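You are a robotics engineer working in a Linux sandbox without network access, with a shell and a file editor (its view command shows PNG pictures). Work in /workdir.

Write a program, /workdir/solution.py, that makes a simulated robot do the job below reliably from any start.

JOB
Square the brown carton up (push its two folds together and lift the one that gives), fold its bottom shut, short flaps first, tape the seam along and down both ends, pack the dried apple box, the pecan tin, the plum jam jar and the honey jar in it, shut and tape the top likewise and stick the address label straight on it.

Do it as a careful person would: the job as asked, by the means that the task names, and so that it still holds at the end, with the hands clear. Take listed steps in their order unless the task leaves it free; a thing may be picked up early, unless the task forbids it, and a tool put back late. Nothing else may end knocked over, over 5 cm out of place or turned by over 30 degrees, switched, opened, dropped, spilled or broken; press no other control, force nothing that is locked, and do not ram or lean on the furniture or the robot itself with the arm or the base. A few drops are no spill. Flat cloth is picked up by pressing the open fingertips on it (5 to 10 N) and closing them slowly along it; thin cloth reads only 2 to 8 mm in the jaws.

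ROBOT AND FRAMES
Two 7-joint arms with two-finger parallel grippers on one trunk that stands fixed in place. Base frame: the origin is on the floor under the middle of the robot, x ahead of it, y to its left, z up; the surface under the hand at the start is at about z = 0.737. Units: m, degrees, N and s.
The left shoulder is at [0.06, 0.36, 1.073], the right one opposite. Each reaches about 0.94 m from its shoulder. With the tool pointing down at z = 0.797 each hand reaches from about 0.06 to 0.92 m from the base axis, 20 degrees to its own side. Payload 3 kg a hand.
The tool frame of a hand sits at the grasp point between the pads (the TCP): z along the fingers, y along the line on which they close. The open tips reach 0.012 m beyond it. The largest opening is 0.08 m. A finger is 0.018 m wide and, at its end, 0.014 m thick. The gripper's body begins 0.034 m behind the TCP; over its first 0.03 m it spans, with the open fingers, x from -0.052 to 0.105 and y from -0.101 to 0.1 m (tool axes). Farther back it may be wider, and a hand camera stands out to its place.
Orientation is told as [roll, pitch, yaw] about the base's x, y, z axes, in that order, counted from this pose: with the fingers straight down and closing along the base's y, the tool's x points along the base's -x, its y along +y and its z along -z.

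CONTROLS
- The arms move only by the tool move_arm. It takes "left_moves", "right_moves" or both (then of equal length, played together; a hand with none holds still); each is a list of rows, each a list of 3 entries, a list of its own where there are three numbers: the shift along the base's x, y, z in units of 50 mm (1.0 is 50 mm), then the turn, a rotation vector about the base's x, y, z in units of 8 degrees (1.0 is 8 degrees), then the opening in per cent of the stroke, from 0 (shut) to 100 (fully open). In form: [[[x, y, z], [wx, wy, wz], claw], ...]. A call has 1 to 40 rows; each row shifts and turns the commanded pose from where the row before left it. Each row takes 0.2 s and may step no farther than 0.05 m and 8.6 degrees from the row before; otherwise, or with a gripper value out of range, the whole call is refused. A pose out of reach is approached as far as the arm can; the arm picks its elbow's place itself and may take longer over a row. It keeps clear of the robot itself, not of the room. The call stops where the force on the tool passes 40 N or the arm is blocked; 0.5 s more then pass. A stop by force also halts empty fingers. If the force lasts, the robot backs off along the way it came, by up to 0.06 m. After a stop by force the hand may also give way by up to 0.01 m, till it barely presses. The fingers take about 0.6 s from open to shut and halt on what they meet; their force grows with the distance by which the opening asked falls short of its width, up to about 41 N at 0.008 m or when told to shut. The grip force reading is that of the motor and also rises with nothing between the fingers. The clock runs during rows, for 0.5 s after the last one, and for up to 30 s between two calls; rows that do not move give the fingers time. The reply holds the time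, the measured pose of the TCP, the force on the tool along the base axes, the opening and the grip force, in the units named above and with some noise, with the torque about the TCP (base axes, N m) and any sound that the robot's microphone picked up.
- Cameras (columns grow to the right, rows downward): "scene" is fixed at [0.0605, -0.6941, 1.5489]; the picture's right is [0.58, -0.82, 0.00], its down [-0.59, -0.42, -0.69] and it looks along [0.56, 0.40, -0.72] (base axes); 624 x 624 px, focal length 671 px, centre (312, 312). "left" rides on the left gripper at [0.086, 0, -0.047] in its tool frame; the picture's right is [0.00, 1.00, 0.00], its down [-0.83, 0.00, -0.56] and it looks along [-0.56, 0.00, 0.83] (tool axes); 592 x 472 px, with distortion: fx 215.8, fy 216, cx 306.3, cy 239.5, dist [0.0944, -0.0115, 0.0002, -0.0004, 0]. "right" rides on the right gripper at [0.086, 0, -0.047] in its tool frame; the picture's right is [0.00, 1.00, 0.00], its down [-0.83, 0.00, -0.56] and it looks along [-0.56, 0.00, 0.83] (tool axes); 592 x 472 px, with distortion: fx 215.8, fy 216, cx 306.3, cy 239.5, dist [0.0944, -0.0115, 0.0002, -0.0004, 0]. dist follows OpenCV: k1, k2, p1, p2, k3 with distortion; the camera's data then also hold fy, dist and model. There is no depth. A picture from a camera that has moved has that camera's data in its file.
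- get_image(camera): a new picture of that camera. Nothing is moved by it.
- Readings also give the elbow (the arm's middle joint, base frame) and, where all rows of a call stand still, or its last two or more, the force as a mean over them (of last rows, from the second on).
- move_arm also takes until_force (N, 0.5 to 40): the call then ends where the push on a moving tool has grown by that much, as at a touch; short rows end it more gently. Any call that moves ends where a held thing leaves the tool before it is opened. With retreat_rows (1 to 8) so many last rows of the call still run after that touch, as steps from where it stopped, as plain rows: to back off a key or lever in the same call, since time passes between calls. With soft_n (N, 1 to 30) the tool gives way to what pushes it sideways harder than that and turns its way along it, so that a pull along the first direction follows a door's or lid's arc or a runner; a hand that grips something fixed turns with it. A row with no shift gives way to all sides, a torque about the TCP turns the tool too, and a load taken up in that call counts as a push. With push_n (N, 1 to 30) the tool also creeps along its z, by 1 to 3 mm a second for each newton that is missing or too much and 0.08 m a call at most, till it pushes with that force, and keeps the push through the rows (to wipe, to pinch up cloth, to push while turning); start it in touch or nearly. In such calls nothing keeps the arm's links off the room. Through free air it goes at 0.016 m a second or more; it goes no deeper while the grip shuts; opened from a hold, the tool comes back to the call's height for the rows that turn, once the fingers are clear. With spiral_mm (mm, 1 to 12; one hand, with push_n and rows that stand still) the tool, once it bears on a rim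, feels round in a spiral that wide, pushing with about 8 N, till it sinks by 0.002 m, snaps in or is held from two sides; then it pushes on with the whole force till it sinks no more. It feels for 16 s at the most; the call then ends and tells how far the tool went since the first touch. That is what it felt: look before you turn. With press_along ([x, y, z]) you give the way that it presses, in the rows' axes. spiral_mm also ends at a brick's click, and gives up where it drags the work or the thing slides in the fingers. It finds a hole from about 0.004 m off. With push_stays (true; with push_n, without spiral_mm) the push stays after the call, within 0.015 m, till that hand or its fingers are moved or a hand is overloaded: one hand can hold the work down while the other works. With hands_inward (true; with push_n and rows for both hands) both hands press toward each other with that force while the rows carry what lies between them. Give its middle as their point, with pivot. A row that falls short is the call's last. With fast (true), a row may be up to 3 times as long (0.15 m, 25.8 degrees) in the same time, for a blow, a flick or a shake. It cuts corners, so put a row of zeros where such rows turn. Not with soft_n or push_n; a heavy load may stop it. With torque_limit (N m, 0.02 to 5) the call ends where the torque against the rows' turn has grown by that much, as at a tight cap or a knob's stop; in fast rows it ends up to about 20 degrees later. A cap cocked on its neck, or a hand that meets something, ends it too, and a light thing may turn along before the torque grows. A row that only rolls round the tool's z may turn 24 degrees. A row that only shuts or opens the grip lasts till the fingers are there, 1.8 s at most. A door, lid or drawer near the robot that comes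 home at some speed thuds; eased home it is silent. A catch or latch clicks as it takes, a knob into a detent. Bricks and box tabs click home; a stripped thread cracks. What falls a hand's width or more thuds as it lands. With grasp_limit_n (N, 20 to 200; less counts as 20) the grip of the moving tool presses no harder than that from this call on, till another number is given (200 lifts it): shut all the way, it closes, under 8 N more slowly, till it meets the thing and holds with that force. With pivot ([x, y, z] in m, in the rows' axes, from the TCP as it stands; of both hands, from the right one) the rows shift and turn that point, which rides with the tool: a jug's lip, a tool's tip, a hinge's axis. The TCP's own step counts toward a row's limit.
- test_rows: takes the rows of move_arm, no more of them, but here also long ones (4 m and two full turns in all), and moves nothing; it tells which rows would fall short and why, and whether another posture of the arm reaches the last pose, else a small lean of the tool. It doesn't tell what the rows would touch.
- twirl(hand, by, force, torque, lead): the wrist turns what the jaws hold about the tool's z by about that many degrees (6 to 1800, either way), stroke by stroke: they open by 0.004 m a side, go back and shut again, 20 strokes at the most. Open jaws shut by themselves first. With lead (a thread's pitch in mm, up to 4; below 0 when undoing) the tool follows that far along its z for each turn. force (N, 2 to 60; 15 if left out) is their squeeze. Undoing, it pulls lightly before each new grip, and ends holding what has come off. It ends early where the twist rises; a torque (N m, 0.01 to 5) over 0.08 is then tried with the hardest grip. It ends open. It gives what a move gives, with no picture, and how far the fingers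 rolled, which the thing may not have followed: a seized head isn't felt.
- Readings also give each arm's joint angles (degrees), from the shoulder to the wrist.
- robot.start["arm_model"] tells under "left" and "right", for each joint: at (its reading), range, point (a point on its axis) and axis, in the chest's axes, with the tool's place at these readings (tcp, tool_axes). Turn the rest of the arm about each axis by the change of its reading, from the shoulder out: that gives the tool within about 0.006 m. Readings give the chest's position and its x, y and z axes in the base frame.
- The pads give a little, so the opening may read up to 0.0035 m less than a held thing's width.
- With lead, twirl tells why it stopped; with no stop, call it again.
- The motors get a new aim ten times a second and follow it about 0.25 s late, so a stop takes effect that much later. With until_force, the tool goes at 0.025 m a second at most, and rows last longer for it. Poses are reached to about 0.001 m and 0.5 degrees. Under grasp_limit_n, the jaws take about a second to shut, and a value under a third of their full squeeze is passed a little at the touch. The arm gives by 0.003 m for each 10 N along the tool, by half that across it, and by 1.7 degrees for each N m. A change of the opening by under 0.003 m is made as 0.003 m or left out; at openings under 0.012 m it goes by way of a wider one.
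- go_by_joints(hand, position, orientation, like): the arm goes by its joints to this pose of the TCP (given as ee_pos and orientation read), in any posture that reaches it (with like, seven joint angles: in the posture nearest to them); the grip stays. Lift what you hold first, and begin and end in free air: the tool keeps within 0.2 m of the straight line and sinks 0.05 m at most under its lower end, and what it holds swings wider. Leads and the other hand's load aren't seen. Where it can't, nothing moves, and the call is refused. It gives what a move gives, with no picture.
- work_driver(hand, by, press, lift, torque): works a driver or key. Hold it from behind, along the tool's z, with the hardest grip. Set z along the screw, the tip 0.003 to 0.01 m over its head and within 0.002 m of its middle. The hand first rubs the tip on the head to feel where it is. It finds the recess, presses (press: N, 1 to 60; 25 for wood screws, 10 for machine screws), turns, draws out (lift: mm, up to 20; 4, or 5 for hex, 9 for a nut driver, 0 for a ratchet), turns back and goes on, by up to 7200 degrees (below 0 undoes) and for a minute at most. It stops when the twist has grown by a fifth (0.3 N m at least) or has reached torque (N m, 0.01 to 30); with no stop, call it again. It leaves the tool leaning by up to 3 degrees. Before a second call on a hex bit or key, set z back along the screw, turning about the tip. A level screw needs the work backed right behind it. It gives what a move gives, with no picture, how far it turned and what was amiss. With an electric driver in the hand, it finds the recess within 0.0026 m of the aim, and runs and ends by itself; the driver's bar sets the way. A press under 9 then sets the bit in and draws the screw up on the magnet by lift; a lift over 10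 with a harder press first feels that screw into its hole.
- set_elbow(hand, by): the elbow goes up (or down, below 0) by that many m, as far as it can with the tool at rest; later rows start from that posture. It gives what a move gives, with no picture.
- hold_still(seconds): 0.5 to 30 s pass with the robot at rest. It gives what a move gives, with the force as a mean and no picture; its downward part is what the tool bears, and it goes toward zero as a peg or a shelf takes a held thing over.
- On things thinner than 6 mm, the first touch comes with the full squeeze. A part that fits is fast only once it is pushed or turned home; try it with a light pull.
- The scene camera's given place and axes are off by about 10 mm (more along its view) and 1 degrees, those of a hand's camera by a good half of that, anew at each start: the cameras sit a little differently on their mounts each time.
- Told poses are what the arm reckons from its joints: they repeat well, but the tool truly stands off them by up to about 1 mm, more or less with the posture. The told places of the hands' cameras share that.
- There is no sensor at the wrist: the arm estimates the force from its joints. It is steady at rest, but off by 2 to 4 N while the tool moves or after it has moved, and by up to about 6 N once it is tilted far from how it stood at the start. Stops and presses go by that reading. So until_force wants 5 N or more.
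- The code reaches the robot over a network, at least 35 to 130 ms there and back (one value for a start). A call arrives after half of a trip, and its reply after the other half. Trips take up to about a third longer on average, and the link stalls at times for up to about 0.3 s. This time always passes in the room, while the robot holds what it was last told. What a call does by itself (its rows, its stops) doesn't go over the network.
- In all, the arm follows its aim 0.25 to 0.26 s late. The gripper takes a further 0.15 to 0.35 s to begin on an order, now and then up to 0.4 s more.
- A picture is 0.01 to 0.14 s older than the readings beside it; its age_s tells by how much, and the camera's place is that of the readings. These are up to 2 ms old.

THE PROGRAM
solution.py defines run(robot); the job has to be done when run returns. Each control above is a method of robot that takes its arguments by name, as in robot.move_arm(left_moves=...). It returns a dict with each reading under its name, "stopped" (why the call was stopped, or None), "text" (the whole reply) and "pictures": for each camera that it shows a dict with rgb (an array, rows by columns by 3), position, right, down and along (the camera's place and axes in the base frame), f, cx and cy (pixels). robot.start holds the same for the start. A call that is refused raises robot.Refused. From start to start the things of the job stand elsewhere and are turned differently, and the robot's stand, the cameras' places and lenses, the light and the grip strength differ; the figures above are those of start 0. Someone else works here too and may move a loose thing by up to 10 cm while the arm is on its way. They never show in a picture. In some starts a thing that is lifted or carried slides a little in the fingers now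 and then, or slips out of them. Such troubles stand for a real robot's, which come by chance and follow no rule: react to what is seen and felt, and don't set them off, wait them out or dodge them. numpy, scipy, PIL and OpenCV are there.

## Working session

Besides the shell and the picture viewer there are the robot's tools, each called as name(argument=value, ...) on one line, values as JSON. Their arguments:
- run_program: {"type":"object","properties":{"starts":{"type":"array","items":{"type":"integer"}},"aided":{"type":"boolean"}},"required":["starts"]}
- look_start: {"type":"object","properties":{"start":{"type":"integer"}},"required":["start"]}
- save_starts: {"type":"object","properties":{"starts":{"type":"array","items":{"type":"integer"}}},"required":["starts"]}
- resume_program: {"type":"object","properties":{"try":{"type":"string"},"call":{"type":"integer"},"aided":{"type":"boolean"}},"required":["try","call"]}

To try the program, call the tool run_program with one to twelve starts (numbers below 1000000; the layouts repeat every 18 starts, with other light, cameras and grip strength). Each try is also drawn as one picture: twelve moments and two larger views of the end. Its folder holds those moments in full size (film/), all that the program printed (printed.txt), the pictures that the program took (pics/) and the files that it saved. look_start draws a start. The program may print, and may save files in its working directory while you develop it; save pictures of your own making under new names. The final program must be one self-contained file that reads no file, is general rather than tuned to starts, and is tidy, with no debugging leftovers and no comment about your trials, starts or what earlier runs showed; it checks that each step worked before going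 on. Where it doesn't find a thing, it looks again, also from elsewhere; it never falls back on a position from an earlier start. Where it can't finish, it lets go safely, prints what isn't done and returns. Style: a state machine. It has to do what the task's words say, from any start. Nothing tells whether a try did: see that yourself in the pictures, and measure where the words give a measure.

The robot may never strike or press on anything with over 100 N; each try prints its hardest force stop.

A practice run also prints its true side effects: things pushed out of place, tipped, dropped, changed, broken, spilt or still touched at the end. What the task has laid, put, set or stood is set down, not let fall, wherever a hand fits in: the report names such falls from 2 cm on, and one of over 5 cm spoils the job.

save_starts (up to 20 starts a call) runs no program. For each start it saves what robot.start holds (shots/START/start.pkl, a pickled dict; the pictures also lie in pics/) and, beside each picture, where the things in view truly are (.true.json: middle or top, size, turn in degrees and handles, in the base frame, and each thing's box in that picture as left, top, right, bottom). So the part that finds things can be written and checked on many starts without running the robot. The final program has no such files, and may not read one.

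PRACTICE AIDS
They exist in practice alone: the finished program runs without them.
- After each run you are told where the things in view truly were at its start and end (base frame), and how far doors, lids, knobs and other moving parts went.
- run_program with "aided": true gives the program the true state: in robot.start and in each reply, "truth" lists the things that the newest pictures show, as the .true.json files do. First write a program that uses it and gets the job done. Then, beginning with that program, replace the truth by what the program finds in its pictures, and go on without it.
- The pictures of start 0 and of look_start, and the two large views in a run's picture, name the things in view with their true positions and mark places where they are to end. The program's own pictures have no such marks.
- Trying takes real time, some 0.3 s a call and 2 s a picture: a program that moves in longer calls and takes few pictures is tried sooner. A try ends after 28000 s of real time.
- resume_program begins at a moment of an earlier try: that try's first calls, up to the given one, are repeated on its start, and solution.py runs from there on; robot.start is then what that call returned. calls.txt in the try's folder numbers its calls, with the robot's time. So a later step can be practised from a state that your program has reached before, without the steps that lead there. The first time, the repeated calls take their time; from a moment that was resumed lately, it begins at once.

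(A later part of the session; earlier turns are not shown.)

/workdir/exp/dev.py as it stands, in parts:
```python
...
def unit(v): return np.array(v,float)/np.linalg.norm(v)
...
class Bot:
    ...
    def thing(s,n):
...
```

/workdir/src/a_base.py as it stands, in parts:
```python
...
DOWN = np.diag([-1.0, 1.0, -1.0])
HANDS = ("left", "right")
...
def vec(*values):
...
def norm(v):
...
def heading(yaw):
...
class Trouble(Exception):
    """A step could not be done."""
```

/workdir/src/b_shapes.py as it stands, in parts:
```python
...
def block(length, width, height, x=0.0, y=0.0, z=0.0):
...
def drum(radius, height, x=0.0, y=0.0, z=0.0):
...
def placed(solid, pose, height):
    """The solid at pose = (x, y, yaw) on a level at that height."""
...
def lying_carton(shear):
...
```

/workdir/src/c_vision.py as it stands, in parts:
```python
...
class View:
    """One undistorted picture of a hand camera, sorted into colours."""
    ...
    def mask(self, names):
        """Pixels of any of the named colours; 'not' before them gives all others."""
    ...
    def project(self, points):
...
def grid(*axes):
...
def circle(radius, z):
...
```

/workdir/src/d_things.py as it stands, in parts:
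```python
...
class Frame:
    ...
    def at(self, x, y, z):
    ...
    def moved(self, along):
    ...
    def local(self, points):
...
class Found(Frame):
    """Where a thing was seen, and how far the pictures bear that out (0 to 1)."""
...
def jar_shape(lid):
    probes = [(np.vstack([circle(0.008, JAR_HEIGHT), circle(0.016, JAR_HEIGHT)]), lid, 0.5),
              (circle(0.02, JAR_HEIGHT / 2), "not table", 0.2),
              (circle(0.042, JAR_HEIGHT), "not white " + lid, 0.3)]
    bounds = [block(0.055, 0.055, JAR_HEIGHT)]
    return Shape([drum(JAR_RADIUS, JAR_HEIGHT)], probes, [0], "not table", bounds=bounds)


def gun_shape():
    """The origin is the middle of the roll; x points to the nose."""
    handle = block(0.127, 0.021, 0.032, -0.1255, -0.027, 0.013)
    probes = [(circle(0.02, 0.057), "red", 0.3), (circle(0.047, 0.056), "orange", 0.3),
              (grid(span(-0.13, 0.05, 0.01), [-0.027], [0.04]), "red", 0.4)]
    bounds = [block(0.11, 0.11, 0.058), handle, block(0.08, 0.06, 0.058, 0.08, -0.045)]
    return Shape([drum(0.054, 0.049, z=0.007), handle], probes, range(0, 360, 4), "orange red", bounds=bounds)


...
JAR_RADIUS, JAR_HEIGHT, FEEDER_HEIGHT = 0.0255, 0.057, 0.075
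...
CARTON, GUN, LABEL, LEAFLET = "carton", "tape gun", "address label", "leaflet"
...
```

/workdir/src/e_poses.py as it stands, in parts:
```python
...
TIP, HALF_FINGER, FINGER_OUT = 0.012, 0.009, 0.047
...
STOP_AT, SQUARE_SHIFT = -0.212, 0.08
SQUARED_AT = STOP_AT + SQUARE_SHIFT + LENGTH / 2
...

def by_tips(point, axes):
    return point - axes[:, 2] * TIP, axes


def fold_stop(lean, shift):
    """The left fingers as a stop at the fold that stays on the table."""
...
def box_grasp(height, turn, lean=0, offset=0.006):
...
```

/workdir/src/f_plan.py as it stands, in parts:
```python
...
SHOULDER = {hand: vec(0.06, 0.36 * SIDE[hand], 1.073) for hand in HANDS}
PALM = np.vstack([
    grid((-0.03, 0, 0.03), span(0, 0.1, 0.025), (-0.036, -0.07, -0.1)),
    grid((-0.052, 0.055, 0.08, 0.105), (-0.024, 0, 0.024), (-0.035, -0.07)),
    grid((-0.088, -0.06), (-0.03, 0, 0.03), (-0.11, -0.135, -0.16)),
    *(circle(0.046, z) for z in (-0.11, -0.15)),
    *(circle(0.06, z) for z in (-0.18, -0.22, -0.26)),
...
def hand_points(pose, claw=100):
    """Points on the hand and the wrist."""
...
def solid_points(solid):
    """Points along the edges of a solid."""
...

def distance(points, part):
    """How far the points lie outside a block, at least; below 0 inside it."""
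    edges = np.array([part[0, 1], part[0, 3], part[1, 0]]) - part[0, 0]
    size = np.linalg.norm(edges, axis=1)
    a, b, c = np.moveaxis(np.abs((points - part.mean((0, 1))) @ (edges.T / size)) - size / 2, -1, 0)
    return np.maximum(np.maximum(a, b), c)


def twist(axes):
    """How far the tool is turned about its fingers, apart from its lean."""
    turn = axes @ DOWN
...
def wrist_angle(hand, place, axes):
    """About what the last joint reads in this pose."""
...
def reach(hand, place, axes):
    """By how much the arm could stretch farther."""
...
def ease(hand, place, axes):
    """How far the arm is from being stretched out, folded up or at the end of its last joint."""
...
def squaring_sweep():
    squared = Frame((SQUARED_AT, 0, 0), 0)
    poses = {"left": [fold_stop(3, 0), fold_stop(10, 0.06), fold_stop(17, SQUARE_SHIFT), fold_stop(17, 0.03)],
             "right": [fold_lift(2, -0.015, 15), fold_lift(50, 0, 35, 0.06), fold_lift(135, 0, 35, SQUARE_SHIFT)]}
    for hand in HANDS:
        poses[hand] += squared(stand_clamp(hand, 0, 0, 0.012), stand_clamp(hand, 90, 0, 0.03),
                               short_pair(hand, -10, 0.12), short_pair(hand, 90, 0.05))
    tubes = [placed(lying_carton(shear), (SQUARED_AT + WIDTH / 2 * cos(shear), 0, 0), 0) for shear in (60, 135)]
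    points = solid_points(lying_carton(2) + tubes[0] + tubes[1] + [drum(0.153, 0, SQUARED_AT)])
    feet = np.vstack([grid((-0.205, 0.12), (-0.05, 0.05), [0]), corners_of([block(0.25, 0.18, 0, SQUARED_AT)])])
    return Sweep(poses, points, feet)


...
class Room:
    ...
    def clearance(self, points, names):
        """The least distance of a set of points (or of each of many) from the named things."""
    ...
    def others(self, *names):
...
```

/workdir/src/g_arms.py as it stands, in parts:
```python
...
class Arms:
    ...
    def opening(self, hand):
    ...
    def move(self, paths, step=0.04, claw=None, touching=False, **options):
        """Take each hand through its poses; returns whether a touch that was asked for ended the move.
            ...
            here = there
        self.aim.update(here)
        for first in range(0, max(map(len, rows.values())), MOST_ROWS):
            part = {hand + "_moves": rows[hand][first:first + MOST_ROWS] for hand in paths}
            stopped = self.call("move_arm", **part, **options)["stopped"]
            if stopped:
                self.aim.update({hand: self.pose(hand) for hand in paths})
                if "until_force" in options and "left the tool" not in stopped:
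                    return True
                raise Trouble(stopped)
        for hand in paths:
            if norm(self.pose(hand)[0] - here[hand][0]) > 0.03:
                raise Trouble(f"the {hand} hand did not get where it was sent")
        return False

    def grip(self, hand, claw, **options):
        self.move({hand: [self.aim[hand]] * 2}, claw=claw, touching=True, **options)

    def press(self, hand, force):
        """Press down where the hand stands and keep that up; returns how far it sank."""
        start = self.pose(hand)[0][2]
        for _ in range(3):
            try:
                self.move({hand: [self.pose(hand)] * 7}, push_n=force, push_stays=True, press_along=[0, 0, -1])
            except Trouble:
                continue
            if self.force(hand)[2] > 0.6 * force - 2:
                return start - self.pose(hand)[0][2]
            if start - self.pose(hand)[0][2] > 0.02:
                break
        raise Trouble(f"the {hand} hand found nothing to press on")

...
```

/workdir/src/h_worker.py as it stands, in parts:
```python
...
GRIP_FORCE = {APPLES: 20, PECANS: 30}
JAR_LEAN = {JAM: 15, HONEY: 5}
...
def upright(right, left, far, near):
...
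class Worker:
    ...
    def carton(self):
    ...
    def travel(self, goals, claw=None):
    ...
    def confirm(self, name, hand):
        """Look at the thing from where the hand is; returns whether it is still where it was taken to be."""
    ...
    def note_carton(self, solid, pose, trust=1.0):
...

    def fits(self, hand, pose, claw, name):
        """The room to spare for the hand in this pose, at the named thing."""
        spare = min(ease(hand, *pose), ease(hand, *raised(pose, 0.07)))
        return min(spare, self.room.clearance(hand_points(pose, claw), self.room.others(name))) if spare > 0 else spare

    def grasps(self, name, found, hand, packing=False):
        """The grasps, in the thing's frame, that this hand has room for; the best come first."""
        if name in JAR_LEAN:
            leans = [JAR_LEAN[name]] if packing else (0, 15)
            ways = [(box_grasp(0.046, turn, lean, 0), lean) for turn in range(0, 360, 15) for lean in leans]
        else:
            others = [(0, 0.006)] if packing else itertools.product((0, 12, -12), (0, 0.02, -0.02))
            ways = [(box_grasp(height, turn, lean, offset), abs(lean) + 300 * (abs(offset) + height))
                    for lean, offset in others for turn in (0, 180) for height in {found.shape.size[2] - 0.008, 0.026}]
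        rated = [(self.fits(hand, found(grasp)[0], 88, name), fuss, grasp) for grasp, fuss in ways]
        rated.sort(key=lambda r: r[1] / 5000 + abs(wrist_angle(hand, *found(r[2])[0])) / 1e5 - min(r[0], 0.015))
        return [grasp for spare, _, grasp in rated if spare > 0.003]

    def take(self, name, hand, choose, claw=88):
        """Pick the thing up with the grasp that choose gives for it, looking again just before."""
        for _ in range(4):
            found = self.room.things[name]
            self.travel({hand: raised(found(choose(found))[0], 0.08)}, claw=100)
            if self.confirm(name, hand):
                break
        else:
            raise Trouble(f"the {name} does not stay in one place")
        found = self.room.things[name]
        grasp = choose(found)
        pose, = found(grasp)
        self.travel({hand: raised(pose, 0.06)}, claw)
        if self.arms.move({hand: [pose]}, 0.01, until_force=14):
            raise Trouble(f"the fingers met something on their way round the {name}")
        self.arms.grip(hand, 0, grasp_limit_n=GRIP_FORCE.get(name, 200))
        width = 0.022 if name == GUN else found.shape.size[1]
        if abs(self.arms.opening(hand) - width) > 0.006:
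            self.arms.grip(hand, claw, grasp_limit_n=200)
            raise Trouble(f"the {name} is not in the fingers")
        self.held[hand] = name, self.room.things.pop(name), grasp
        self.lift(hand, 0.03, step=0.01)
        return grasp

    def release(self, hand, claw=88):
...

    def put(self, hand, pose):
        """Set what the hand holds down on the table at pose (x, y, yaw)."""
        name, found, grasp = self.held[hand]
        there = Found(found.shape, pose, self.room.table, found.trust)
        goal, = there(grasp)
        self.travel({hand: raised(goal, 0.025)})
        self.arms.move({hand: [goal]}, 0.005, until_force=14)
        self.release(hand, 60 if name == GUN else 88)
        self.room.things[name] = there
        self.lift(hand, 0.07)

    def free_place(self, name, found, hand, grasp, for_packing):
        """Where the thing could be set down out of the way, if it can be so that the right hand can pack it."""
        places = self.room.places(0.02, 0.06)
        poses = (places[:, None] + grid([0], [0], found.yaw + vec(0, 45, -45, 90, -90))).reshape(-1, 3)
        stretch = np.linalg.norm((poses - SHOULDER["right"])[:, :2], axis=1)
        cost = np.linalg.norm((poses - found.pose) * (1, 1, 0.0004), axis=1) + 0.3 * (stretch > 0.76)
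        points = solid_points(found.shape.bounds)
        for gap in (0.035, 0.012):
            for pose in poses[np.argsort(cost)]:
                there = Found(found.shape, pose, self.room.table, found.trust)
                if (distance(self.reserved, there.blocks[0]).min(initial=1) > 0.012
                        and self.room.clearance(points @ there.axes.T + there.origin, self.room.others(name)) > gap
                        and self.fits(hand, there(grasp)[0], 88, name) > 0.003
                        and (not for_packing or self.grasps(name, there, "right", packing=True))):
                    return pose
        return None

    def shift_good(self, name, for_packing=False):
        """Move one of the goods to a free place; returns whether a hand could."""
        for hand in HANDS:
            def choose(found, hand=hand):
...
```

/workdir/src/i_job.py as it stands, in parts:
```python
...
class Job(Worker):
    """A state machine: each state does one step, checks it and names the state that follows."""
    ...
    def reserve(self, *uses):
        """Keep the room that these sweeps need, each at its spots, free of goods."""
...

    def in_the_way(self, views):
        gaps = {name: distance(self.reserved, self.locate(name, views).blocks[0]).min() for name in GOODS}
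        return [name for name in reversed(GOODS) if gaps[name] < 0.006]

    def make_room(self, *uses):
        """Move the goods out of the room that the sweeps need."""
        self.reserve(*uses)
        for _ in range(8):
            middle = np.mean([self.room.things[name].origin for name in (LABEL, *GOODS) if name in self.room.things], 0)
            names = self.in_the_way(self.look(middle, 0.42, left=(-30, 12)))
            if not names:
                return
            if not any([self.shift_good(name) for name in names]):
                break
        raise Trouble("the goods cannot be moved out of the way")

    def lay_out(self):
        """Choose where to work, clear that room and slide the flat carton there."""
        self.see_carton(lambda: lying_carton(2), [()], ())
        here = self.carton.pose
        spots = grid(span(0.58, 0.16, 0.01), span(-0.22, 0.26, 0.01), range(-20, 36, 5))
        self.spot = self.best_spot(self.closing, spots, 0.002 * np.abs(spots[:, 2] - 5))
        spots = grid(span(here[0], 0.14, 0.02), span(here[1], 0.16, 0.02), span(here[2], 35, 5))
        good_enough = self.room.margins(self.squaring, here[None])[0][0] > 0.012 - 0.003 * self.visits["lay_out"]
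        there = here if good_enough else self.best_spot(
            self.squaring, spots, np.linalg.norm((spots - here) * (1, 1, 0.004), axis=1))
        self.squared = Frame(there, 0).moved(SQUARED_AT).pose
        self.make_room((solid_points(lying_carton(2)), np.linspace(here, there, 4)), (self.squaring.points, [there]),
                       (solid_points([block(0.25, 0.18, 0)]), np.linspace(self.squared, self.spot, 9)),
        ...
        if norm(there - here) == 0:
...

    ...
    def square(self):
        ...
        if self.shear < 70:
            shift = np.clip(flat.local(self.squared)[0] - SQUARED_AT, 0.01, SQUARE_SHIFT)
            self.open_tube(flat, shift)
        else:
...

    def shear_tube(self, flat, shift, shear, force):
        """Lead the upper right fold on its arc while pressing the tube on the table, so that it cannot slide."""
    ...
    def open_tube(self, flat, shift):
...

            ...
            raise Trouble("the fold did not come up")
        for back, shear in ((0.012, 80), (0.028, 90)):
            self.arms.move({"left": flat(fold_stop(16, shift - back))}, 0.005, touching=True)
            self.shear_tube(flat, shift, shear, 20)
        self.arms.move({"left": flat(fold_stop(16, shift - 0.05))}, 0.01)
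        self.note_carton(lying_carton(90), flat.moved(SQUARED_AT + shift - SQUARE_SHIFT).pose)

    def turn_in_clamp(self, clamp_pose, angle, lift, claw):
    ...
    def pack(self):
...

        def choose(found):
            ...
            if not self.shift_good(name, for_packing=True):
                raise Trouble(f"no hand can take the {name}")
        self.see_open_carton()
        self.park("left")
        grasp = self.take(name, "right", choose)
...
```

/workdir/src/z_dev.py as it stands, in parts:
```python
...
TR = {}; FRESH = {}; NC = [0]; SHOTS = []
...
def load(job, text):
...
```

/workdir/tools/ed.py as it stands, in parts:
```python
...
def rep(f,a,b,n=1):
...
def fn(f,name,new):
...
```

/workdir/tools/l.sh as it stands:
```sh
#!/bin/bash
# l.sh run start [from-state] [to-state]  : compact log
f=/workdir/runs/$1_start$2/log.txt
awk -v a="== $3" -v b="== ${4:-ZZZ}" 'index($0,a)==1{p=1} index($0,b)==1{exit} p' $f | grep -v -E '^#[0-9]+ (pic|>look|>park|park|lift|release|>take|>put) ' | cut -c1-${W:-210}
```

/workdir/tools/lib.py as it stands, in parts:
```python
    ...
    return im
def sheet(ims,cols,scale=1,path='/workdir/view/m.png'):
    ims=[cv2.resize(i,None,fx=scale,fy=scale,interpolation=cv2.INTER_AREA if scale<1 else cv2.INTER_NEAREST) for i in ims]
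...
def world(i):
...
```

```bash
cd /workdir && tools/l.sh 048 0 square; echo; tail -n 22 runs/048_start7/log.txt | cut -c1-200; echo; tail -n 12 runs/048_start15/log.txt | cut -c1-200; grep -h -A3 'feel_table' runs/048_start15/log.txt | cut -c1-150; grep -h 'table seen' runs/048*/log.txt
```

```text
== square @53 t110 real108
   see carton 0.556,-0.270,-97.882 [2.3] trust 0.94 err -1,1 | lw2
#57 >open_tube L 586,-51,811 F-1,-1,1 w40 | R 525,-490,812 F0,-2,-2 w40 lw2  
#58 open_tube L 586,-51,752 F-0,0,0 w40 | R 526,-490,753 F0,-0,-0 w40 lw2  
#59 fold R 527,-469,753 F-0,-12,-0 w40 e5 lw2  
#60 fold R 529,-462,773 F-3,-18,-1 w40 e4 lw8  
#61 fold R 532,-446,832 F-2,-10,1 w40 e5 lw29  
#62 open_tube L 586,-54,751 F1,8,-2 w40 | R 532,-438,859 F-4,-10,2 w40 lw40  
#63 open_tube L 585,-56,752 F2,10,-0 w40 | R 535,-420,881 F-3,-12,7 w40 lw50  
#64 open_tube L 585,-59,753 F2,11,-0 w40 | R 538,-400,897 F-5,-10,8 w40 lw61  
#65 open_tube L 586,-58,753 F4,14,-0 w40 M-0.7,0.1,0.2 | R 541,-374,909 F-1,-12,10 w40 lw70  
#66 open_tube R 541,-375,909 F-5,-15,21 w40 lw70  
#67 open_tube L 584,-52,754 F-0,2,2 w40 e6 lw68  
#68 shear_tube R 545,-347,916 F-9,-17,24 w40 lw77  
#69 open_tube L 585,-36,754 F-0,-1,1 w40 e7 lw79  
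#70 shear_tube R 550,-315,920 F-5,-10,20 w40 lw88  
#71 open_tube L 591,-16,752 F-1,0,1 w40 e7 lw84  !! stopped in row 3 (right hand): the force on the tool passed its limit at 40 N (the readings are from after the stop); the commanded pose is now the measured o
TROUBLE square stopped in row 3 (right hand): the force on the tool passed its limit at 40 N (the readings are from after the stop); the commanded pose is now the measured one
END square t137 real148

#72 lift R 507,-208,824 F1,-1,-1 w80 e8 lw2 c534,-140,747 y-101 t0 
== lay_out @72 t152 real156
#73 >look L 426,-105,1057 F-0,-0,-0 w80 | R 426,-341,1057 F0,1,0 w80 lw2 c534,-140,747 y-101 t0 
#74 pic left
#75 pic right
   see carton 0.520,-0.224,-101.068 [] trust 0.77 err 2,0 | lw2
#76 >look L 540,151,1081 F-0,1,1 w80 lw2  
#77 pic left
   see dried apple box 0.422,0.079,81.704 trust 0.83 shape0 err 2,-1 -1.3
   see pecan tin 0.514,0.206,119.630 trust 0.85 shape0 err 1,-0 0.6
   see plum jam jar 0.561,0.079,0.009 trust 0.97 shape0 err 2,-1 0.0
   see honey jar 0.621,0.220,0.735 trust 0.97 shape0 err 2,0 0.0
#78 >park R 390,-640,1100 F0,0,-3 w80 lw2 c534,-140,747 y-101 t0 
#79 >take L 560,79,872 F-0,-0,1 w80 lw2 c534,-140,747 y-101 t0 
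#80 pic left
   see plum jam jar 0.560,0.081,-8.145 trust 0.87 shape0 err 1,1 0.0
#81 >take L 561,81,852 F1,1,-1 w70 lw2 c534,-140,747 y-101 t0 
#82 take L 560,80,791 F-1,1,1 w70 lw2 c534,-140,747 y-101 t0 
#83 take L 560,80,791 F-1,1,1 w0 lw2 c534,-140,747 y-101 t0 
#84 take L 560,80,792 F-1,1,1 w71 lw2 c534,-140,747 y-101 t0 
TROUBLE lay_out the plum jam jar is not in the fingers
END lay_out t176 real179

#37 >put L 680,180,812 F-0,1,-1 w50 lw2 c733,-280,743 y-114 t0 
#38 put L 680,180,787 F-0,1,-1 w50 lw2 c733,-280,743 y-114 t0 
#39 release L 680,180,787 F-0,1,-0 w70 lw2 c733,-280,743 y-114 t0 
#40 lift L 680,180,857 F1,-1,1 w70 lw2 c733,-280,743 y-114 t0 
#41 >look L 672,76,1069 F1,0,-0 w80  c733,-280,743 y-114 t0 
#42 pic left
   see dried apple box 0.570,0.113,159.566 trust 0.95 shape0 err -1,2 -0.4
   see pecan tin 0.714,0.054,45.686 trust 0.92 shape0 err 0,1 -0.3
   see plum jam jar 0.883,-0.162,0.433 trust 0.94 shape0 err 2,-3 0.0
   see honey jar 0.681,0.182,0.305 trust 0.95 shape0 err 0,2 0.0
TROUBLE lay_out the goods cannot be moved out of the way
END lay_out t83 real84
#20 >feel_table R 540,-280,784 F0,-3,-0 w0 lw2  
#21 feel_table R 541,-281,764 F2,-3,2 w0 lw2  
#22 feel_table R 540,-280,753 F-1,-1,1 w0 e14 lw2  !! stopped in row 11 (right hand): the force on the tool changed by as much as was asked; the comma
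#23 feel_table R 540,-280,753 F-4,-2,10 w0 lw2  
#24 lift R 539,-280,829 F0,-1,-1 w0 e4 lw2  
   table seen 0.9 felt 0.3
   see leaflet 0.977,-0.367,-0.807 trust 0.77 shape0 
   table seen 1.6 felt 0.0
   table seen 0.9 felt 0.3
   table seen 1.3 felt 0.7
```

```bash
cd /workdir && cat tools/lib.py; cat > tools/st.py <<'E'
"""offline access to a dev run: job(run,state,k), shots(run), view(job,shot), plan(job, extra point sets)"""
import glob,pickle,os,sys
_src=''.join(open(f).read() for f in sorted(glob.glob('/workdir/src/[a-z]_*.py')))
open('/tmp/all.py','w').write(_src)
exec(compile(_src,'/tmp/all.py','exec'))
def log(*a): print(*a)
class _R:
    start=pickle.load(open('/workdir/shots/0/start.pkl','rb')); Refused=KeyError
def job(run,state=None,k=-1):
    L=[l.split() for l in open('/workdir/runs/%s/states.txt'%run)]
    L=[l for l in L if state in (None,l[1])]
    j=Job(_R()); load(j,L[k][2]); return j
def shots(run):
    out={}
    with open('/workdir/runs/%s/shots.pkl'%run,'rb') as f:
        while True:
            try: s=pickle.load(f)
            except EOFError: return out
            s['pic']['rgb']=cv2.imdecode(s['pic']['rgb'],1); out[s['n']]=s
def view(j,s):
    FRESH.clear(); FRESH.update(s['T']); TR.update(s['T'])
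    return View(j.arms.cameras[s['hand']],s['pic'],s['pose'],s['w'])
def draw(v,solids=(),pts=None,masks=None):
    im=np.ascontiguousarray(np.clip(v.rgb,0,255).astype(np.uint8))
    if masks: im[v.mask(masks)]=(255,0,255)
    for so in solids:
        for part in so:
            P=np.round(v.project(part)*16).astype(np.int32)
            for r in P: cv2.polylines(im,[r],True,(0,255,0),1,cv2.LINE_AA,4)
            if part.shape[1]==4:
                for a,b in zip(*P): cv2.line(im,tuple(map(int,a)),tuple(map(int,b)),(0,255,0),1,cv2.LINE_AA,4)
    if pts is not None:
        for p in v.project(pts): cv2.circle(im,(int(p[0]),int(p[1])),1,(255,0,0),-1)
    return im
def sheet(ims,cols=3,scale=1.0,out='/workdir/view/m.png'):
    h,w=max(i.shape[0] for i in ims),max(i.shape[1] for i in ims)
    ims=[np.pad(i,((0,h-i.shape[0]),(0,w-i.shape[1]),(0,0))) for i in ims]
    ims+= [ims[0]*0]*(-len(ims)%cols)
    m=np.vstack([np.hstack(ims[i:i+cols]) for i in range(0,len(ims),cols)])
    cv2.imwrite(out,cv2.resize(m,None,fx=scale,fy=scale,interpolation=cv2.INTER_AREA if scale<1 else cv2.INTER_CUBIC)[...,::-1])
def plan(j,*sets):
    im=np.full((450,700,3),255,np.uint8)
    px=lambda p:np.stack([250-p[...,1]*500,(1.15-p[...,0])*500],-1).astype(np.int32)
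    cv2.polylines(im,[px(j.room.top[0])],True,(0,0,0))
    for s,c in zip(sets,((255,0,0),(0,160,0),(0,0,255))):
        for p,q in zip(px(s),s):
            if q[2]-j.room.table<.08: cv2.circle(im,tuple(map(int,p)),1,c,-1)
    for n,f in j.room.things.items():
        for b in f.blocks: cv2.polylines(im,[cv2.convexHull(px(b.reshape(-1,3)))],True,(0,0,0))
        cv2.putText(im,n[:5],tuple(map(int,px(f.origin))),0,.4,(0,0,0))
    return im
E
cat > /tmp/t.py <<'E'
exec(open('/workdir/tools/st.py').read())
ims=[]
for r in ('048_start15','048_start7'):
    j=job(r,'lay_out',0)
    j.see_carton=lambda *a:None
    def mr(*u):
        j.reserve(*u); raise KeyError
    j.make_room=mr
    t=time.time()
    try: j.lay_out()
    except KeyError: pass
    print(time.time()-t,j.carton.pose*(100,100,1),j.squared*(100,100,1),j.spot*(100,100,1),{n:round(distance(j.reserved,j.room.things[n].blocks[0]).min(),3) for n in GOODS})
    ims.append(plan(j,j.reserved))
sheet(ims,2)
E
cd /tmp && python3 /tmp/t.py
```

```text
import pickle,glob,time,os
for _f in sorted(glob.glob('/workdir/src/[a-y]_*.py')): exec(compile(open(_f).read(),_f,'exec'))
np.set_printoptions(precision=2,suppress=True,linewidth=200)
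def survey(i):
    d=pickle.load(open(f'/workdir/data/s{i}.pkl','rb')); cams={h:Camera() for h in HANDS}
    for s in d['shots']: s['view']=View(cams[s['hand']],s['pic'],(s['pos'],s['R']),s['w'])
    d['cams']=cams; return d
PAL=dict(table=(90,150,170),card=(170,130,70),orange=(255,120,0),yellow=(255,255,0),red=(255,0,0),green=(0,200,0),blue=(0,0,255),white=(255,255,255))
def classes(v):
    im=np.full(v.rgb.shape,110,np.uint8); im[v.colours['dark']]=40; im[~v.valid]=0
    for k,c in PAL.items():
        if k in v.colours: im[v.colours[k]]=c
    return im
def overlay(v,solids,im=None,col=(255,0,255)):
    im=np.clip(v.rgb,0,255).astype(np.uint8) if im is None else im
    for s in solids:
        for p in outline(v,s,3.0)[1]: im[int(round(p[1])),int(round(p[0]))]=col
    return im
def sheet(ims,cols,scale=1,path='/workdir/view/m.png'):
    ims=[cv2.resize(i,None,fx=scale,fy=scale,interpolation=cv2.INTER_AREA if scale<1 else cv2.INTER_NEAREST) for i in ims]
    ims+=[np.zeros_like(ims[0])]*(-len(ims)%cols)
    cv2.imwrite(path,np.vstack([np.hstack(ims[k:k+cols]) for k in range(0,len(ims),cols)])[:,:,::-1])
def calibrated(i):
    d=survey(i); x=pickle.load(open('/workdir/data/cal.pkl','rb'))[i]; d['cams']['left'].mount,d['cams']['right'].mount=x[4:10],x[10:]; d['flat']=x[:3]; return d
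def world(i):
    w=pickle.load(open('/workdir/data/worlds.pkl','rb'))[i]; r=Room(w['z'],w['table'])
    r.things={n:Found(SHAPES[n][0],p,w['z'],1) for n,p in w['things'].items()}; return r,w['flat']
== lay_out @0 t0 real0Traceback (most recent call last):
  File "/tmp/t.py", line 10, in <module>
    try: j.lay_out()
         ~~~~~~~~~^^
  File "/tmp/all.py", line 1842, in wrapped
    with open('states.txt', 'a') as f: print(NC[0], name, dump(self), file=f)
                                                          ~~~~^^^^^^
  File "/tmp/all.py", line 1828, in dump
    return base64.b64encode(zlib.compress(pickle.dumps(d))).decode()
                                          ~~~~~~~~~~~~^^^
_pickle.PicklingError: Can't pickle <function <lambda> at 0x7f4c54e93740>: attribute lookup <lambda> on __main__ failed
```

View /workdir/view/m.png

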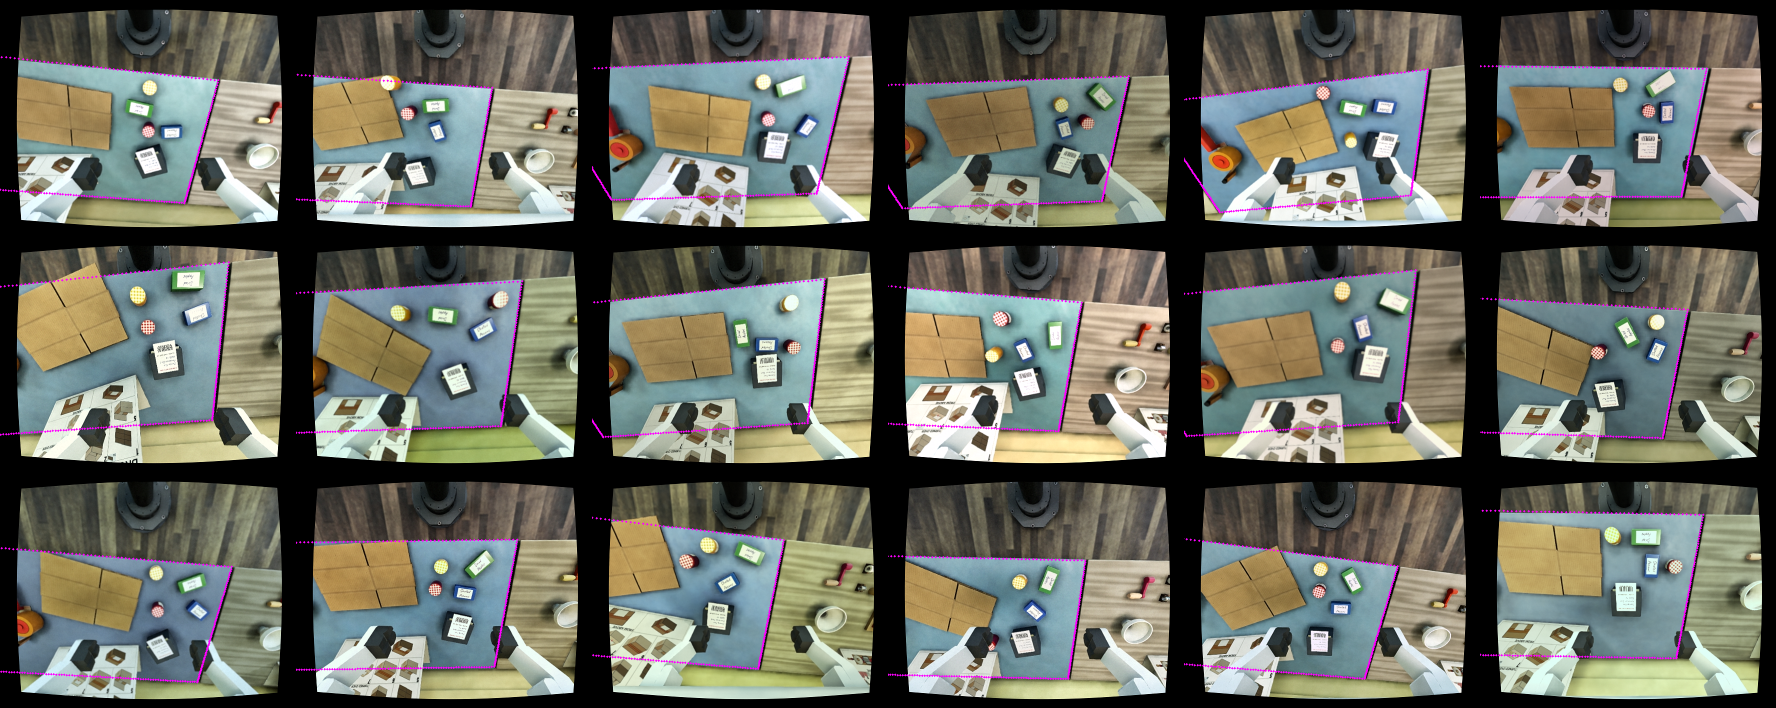

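```bash
cd /workdir && echo "def dump(job): return ''" >> tools/st.py && cd /tmp && python3 /tmp/t.py
```

```text
== lay_out @0 t0 real0
0.585594892501831 [  69.9  -35.7 -114.8] [ 59.9 -30.5 -89.8] [ 63. -28. -10.] {'dried apple box': np.float64(0.049), 'pecan tin': np.float64(0.004), 'plum jam jar': np.float64(0.002), 'honey jar': np.float64(-0.017)}
== lay_out @0 t0 real1
0.9504804611206055 [  60.8  -24.3 -122.1] [ 50.7 -21.1 -87.1] [ 53. -27.   5.] {'dried apple box': np.float64(-0.016), 'pecan tin': np.float64(0.04), 'plum jam jar': np.float64(0.033), 'honey jar': np.float64(-0.017)}
```

View /workdir/view/m.png

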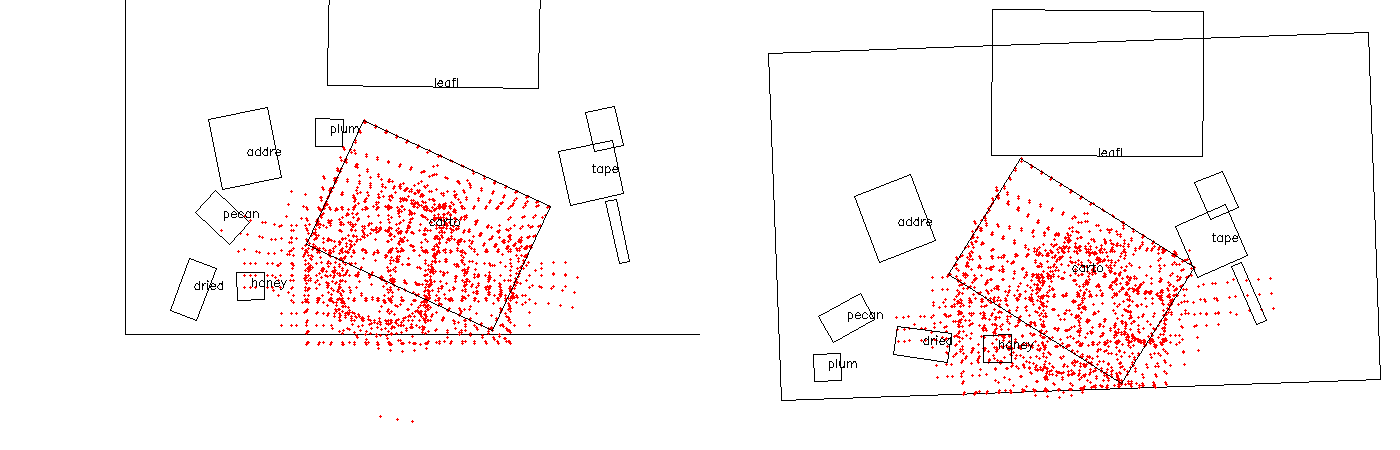

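```bash
cd /workdir
cat > /tmp/e.py <<'E'
import sys; sys.path.insert(0,'/workdir/tools')
from ed import *
rep('i','flat.local(self.squared)[0] - SQUARED_AT, 0.01','flat.local(self.squared)[0] - SQUARED_AT + SQUARE_SHIFT, 0.01')
rep('i','''        for back, shear in ((0.012, 80), (0.028, 90)):
            self.arms.move({"left": flat(fold_stop(16, shift - back))}, 0.005, touching=True)
            self.shear_tube(flat, shift, shear, 20)
        self.arms.move({"left": flat(fold_stop(16, shift - 0.05))}, 0.01)
        self.note_carton(lying_carton(90), flat.moved(SQUARED_AT + shift - SQUARE_SHIFT).pose)
''','''        self.arms.move({"left": flat(fold_stop(16, shift - 0.03))}, 0.006)
        self.shear_tube(flat, shift, 80, 20)
        self.arms.move({"left": flat(fold_stop(16, shift - 0.06))}, 0.01)
        self.note_carton(lying_carton(90), flat.moved(SQUARED_AT + shift - SQUARE_SHIFT).pose)
''')
rep('f','fold_stop(17, 0.03)]','fold_stop(17, 0.02)]')
fn('f','distance','''
def distance(points, part):
    """How far the points lie outside a block or a drum, at least; below 0 inside it."""
    edges = np.array([part[0, 1], part[0, -1], part[1, 0]]) - part[0, 0]
    size, offsets = np.linalg.norm(edges, axis=1), points - part.mean((0, 1))
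    a, b, c = np.moveaxis(np.abs(offsets @ (edges.T / size)) - size / 2, -1, 0)
    if len(part[0]) > 4:
        a = b = np.linalg.norm(np.cross(offsets, unit(edges[2])), axis=-1) - norm(part[0, 0] - part[0].mean(0))
    return np.maximum(np.maximum(a, b), c)
''')
rep('d','bounds = [block(0.055, 0.055, JAR_HEIGHT)]','bounds = [drum(JAR_RADIUS + 0.004, JAR_HEIGHT)]')
rep('d','bounds = [block(0.11, 0.11, 0.058), handle,','bounds = [drum(0.058, 0.058), handle,')
rep('i','np.linspace(here, there, 4)','np.linspace(here, there, 5)[1:]')
fn('h','fits','''
    def fits(self, hand, pose, claw, name):
        """The room to spare for the hand in this pose, at the named thing."""
        spare = min(ease(hand, *pose), ease(hand, *backed(pose, 0.07)))
        if spare < 0:
            return spare
        points = hand_points(pose, claw)
        return min(spare, points[:len(PALM), 2].min() - self.room.table, self.room.clearance(points, self.room.others(name)))
''')
rep('e','''def by_tips(''','''def backed(pose, way):
    return pose[0] - pose[1][:, 2] * way, pose[1]


def by_tips(''')
fn('h','grasps','''
    def grasps(self, name, found, hand, packing=False):
        """The grasps, in the thing's frame, that this hand has room for; the best come first."""
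        top = found.shape.size[2]
        if name in JAR_LEAN:
            ways = itertools.product([top - 0.011], range(0, 360, 15), [JAR_LEAN[name]] if packing else (0, 15, -15, -35), [0])
        else:
            slants = [(0, 0.006)] if packing else [*itertools.product((0, 12, -12), (0, 0.02, -0.02)), (-28, 0.018)]
            ways = [(height, turn, *slant) for height in {top - 0.008, top - 0.004} for turn in (0, 180) for slant in slants]
        rated = []
        for height, turn, lean, offset in ways:
            grasp = box_grasp(height, turn, lean, offset)
            pose, = found(grasp)
            spare = self.fits(hand, pose, 88, name)
            fuss = abs(lean) + 300 * (abs(offset) + height) + abs(wrist_angle(hand, *pose)) / 20
            if spare > 0.003:
                rated.append((fuss / 5000 - min(spare, 0.015), grasp))
        return [grasp for _, grasp in sorted(rated, key=lambda r: r[0])]
''')
fn('h','take','''
    def take(self, name, hand, choose, claw=88):
        """Pick the thing up with the grasp that choose gives for it, looking again just before."""
        for _ in range(5):
            found = self.room.things[name]
            self.travel({hand: backed(found(choose(found))[0], 0.08)}, claw=100)
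            if not self.confirm(name, hand):
                continue
            found = self.room.things[name]
            grasp = choose(found)
            pose, = found(grasp)
            self.travel({hand: backed(pose, 0.06)}, claw)
            if not self.arms.move({hand: [pose]}, 0.01, until_force=12):
                self.arms.grip(hand, 0, grasp_limit_n=GRIP_FORCE.get(name, 200))
                if abs(self.arms.opening(hand) - (0.022 if name == GUN else found.shape.size[1])) < 0.005:
                    self.held[hand] = name, self.room.things.pop(name), grasp
                    self.arms.move({hand: [backed(pose, 0.03)]}, 0.01)
                    return grasp
                self.arms.grip(hand, claw, grasp_limit_n=200)
            self.arms.move({hand: [backed(pose, 0.08)]}, 0.02)
        raise Trouble(f"the fingers do not get round the {name}")
''')
fn('h','put','''
    def put(self, hand, pose):
        """Set what the hand holds down on the table at pose (x, y, yaw)."""
        name, found, grasp = self.held[hand]
        there = Found(found.shape, pose, self.room.table, found.trust)
        goal, = there(grasp)
        self.travel({hand: backed(goal, 0.03)})
        self.arms.move({hand: [goal]}, 0.005, until_force=14)
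        self.release(hand, 60 if name == GUN else 88)
        self.room.things[name] = there
        self.arms.move({hand: [backed(goal, 0.07)]})
''')
fn('h','free_place','''
    def free_place(self, name, found, hand, grasp, for_packing):
        """Where the thing could be set down out of the way, if asked so that the right hand can pack it."""
        room, corners = self.room, solid_points(found.shape.bounds)
        places = room.places(0.02, 0.06)
        places = places[reach(hand, places + Z * (room.table + 0.1), DOWN) > -0.05]
        poses = (places[:, None] + grid([0], [0], found.yaw + vec(0, 45, -45, 90, -90))).reshape(-1, 3)
        points = np.array([placed([corners], pose, room.table)[0] for pose in poses])
        gaps = room.clearance(points, room.others(name))
        stretch = np.linalg.norm((poses - SHOULDER["right"])[:, :2], axis=1)
        cost = np.linalg.norm((poses - found.pose) * (1, 1, 0.0004), axis=1) + 0.3 * (stretch > 0.76)
        for gap, kept in ((0.04, 0.025), (0.02, 0.025), (0.012, 0.012)):
            for pose in poses[np.argsort(cost)][gaps[np.argsort(cost)] > gap]:
                there = Found(found.shape, pose, room.table, found.trust)
                if (distance(self.reserved, there.blocks[0]).min(initial=1) > kept
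                        and self.fits(hand, there(grasp)[0], 88, name) > kept / 3
                        and (not for_packing or self.grasps(name, there, "right", packing=True, room=0.01))):
                    return pose
        return None
''')
rep('h','packing=False):\n        """The grasps','packing=False, room=0.003):\n        """The grasps')
rep('h','if spare > 0.003:','if spare > room:')
rep('h','''            return True
        return False

    def slide(''','''            return True
        return name not in JAR_LEAN and self.pull_out(name)

    def pull_out(self, name):
        """Slide a box by its top to where the fingers can get round it; returns whether a hand could."""
        found, room = self.room.things[name], self.room
        holds = [(hand, box_grasp(found.shape.size[2] + TIP + 0.002, turn, lean, offset)) for hand in HANDS
                 for turn in (90, 270, 60, 120, 240, 300) for lean in (0, 12, -12) for offset in (0, 0.01, -0.01)]
        hand, hold = max(holds, key=lambda way: min(0.012, self.fits(way[0], found(way[1])[0], 30, name)))
        for far, way in itertools.product((0.05, 0.08, 0.11, 0.14), range(0, 360, 15)):
            path = [Found(found.shape, pose, room.table, 1) for pose in
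                    np.linspace(found.pose, found.pose + far * heading(way), 5)[1:]]
            if (distance(path[-1].origin, room.top) < -0.06
                    and all(room.clearance(solid_points(f.blocks), room.others(name)) > 0
                            and self.fits(hand, f(hold)[0], 30, name) > 0.002 for f in path)
                    and self.grasps(name, path[-1], hand, room=0.008)):
                self.park(*(other for other in HANDS if other != hand))
                self.slide(hand, found, hold, path[-1].pose, 8, 30)
                room.things[name] = path[-1]
                return True
        return False

    def slide(''')
E
python3 /tmp/e.py && tools/build.sh dev STOP=tape_bottom MAXT=0
cat > tools/plansim.py <<'E'
"""kinematic test of the goods planner on the 18 layouts with nudges"""
import sys
exec(open('/workdir/tools/lib.py').read())
from multiprocessing import Pool
class R: start=pickle.load(open('/workdir/shots/0/start.pkl','rb')); Refused=KeyError
class S(Job):
    def park(s,*a): pass
    def look(s,*a,**k): return []
    def see_carton(s,*a,**k): return [0,0,0,0]
    def locate(s,n,*a,**k): return s.room.things[n]
    def take(s,n,h,choose,**k):
        g=choose(s.room.things[n]); s.held[h]=n,s.room.things.pop(n),g; return g
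    def put(s,h,p):
        n,f,g=s.held.pop(h); s.room.things[n]=Found(f.shape,p+s.rng.normal(0,1,3)*(.0015,.0015,1),s.room.table,1); s.ops.append(h[0].upper()+n[:2])
    def slide(s,h,f,g,goal,*a): s.ops.append('slide'+('' if f is s.carton else '-box'))
    def pack_box(s,*a): s.held.pop('right')
    pack_jar=pack_box
def one(a):
    i,k=a; j=S(R()); j.room,flat=world(i); j.note_carton(lying_carton(2),flat); j.ops=[]; j.rng=rng=np.random.default_rng(i*100+k)
    for _ in range(200 if k else 0):
        n=GOODS[rng.integers(4)]; f=j.room.things[n]; g=Found(f.shape,f.pose+heading(rng.uniform(0,360))*rng.uniform(.04,.1)+Z*rng.uniform(-20,20),j.room.table,1)
        if j.room.clearance(solid_points(g.blocks),j.room.others(n))>.005 and distance(g.origin,j.room.top)<-.05 and norm(g.origin[:2])<.9: j.room.things[n]=g; break
    t=time.time()
    try:
        while True:
            j.visits['lay_out']+=1
            if j.lay_out()!='lay_out': break
        j.ops.append('|'); j.note_carton(upright(-52,-5,0,0),j.spot); j.reserved=np.zeros((0,3))
        for _ in range(12):
            if j.pack()!='pack': break
        r='ok'
    except Trouble as e: r='FAIL '+str(e)
    return i,k,r,'%.0fs'%(time.time()-t),' '.join(j.ops)
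if __name__=='__main__':
    res=Pool(os.cpu_count()).map(one,[(i,k) for k in range(int(sys.argv[1])) for i in range(18)])
    for r in res:
        if r[1]==0 and len(sys.argv)>2 or r[2]!='ok': print(*r)
    print(sum(r[2]=='ok' for r in res),'of',len(res))
E
nproc; OMP_NUM_THREADS=1 timeout 550 python3 tools/plansim.py 4 v
```

```text
2
0 0 ok 2s Ldr slide | Lpe
1 0 ok 2s Lho Lpl Lpe | Lpe
2 0 ok 4s Lho slide | Lpe Lho
3 0 ok 2s Lho slide-box Lpe | Ldr Lpe Lpl
4 0 FAIL the right hand cannot take the pecan tin where it is 3s Lpl Ldr slide | Ldr slide-box
5 0 ok 4s Lho Lpl Ldr slide | Lpl Lho
6 0 ok 3s Lho slide |
7 0 ok 4s Lho Ldr slide | Ldr Lho
8 0 ok 4s Ldr slide | Ldr slide-box
9 0 ok 4s Lho Lpl slide | Lpe
10 0 ok 3s slide | Lpe
11 0 ok 3s Lpl Ldr slide | Ldr
12 0 ok 3s Lpl slide | Ldr Lpe Lpl
13 0 ok 3s Lho Lpl | slide-box Lpl Lho
14 0 ok 3s Lpl slide | Lpe
15 0 FAIL no hand can take the plum jam jar 2s Lho Lpe slide | Lpe
16 0 ok 3s Lho Lpl slide | Lpe Lpl Lho
17 0 ok 4s Lho slide | slide-box
15 1 FAIL no hand can take the plum jam jar 2s Lho Lpe slide | Lpe
1 2 FAIL the right hand cannot take the pecan tin where it is 2s Lho Lpl | slide-box
4 2 FAIL the right hand cannot take the pecan tin where it is 2s Lpl Ldr slide | slide-box
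15 2 FAIL no hand can take the plum jam jar 2s Lho Lpe slide | Lpe
4 3 FAIL the right hand cannot take the pecan tin where it is 3s Lpl Ldr slide | Ldr slide-box
8 3 FAIL the right hand cannot take the pecan tin where it is 4s Ldr slide | Ldr slide-box
15 3 FAIL no hand can take the plum jam jar 2s Lho Lpe slide | Lpe
63 of 72
```

```bash
cd /workdir && cat > /tmp/e.py <<'E'
import sys; sys.path.insert(0,'/workdir/tools')
from ed import *
fn('i','in_the_way','')
fn('i','reserve','')
fn('i','make_room','''
    def make_room(self, *uses):
        """Move the goods out of the room that sweeps need at their spots, and from where they would be cut off."""
        room = self.room
        self.reserved = np.vstack([placed([points], spot, room.table)[0] for points, spots in uses for spot in spots])
        for attempt in range(6):
            middle = np.mean([room.things[name].origin for name in (LABEL, *GOODS) if name in room.things], 0)
            views = self.look(middle, 0.42, left=(-30, 12))
            gaps = {name: distance(self.reserved, self.locate(name, views).blocks[0]).min() for name in GOODS}
            cut_off = [name for name in GOODS if reach("left", room.things[name].at(0, 0, 0.1), DOWN) < -0.06
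                       and room.things[name].origin[0] > self.spot[0] and attempt < 2]
            if not any([self.shift_good(name) for name in reversed(GOODS) if gaps[name] < 0.006 or name in cut_off]):
                break
        if min(gaps.values()) < 0:
            raise Trouble("the goods cannot be moved out of the way")
''')
rep('i','''                raise Trouble(f"no hand can take the {name}")
''','''                raise Trouble(f"no hand can take the {name}")
            return "pack"
''')
rep('h','''        stretch = np.linalg.norm((poses - SHOULDER["right"])[:, :2], axis=1)
        cost = np.linalg.norm((poses - found.pose) * (1, 1, 0.0004), axis=1) + 0.3 * (stretch > 0.76)
''','''        left, right = (np.linalg.norm((poses - SHOULDER[h])[:, :2], axis=1) > 0.76 for h in HANDS)
        cost = np.linalg.norm((poses - found.pose) * (1, 1, 0.0004), axis=1) + 0.6 * left + 0.3 * right
''')
E
python3 /tmp/e.py && tools/build.sh dev STOP=tape_bottom MAXT=0;  OMP_NUM_THREADS=1 timeout 550 python3 tools/plansim.py 8
```

```text
8 5 FAIL no hand can take the pecan tin 3s Ldr slide |
3 6 FAIL the goods cannot be moved out of the way 1s 
142 of 144
```

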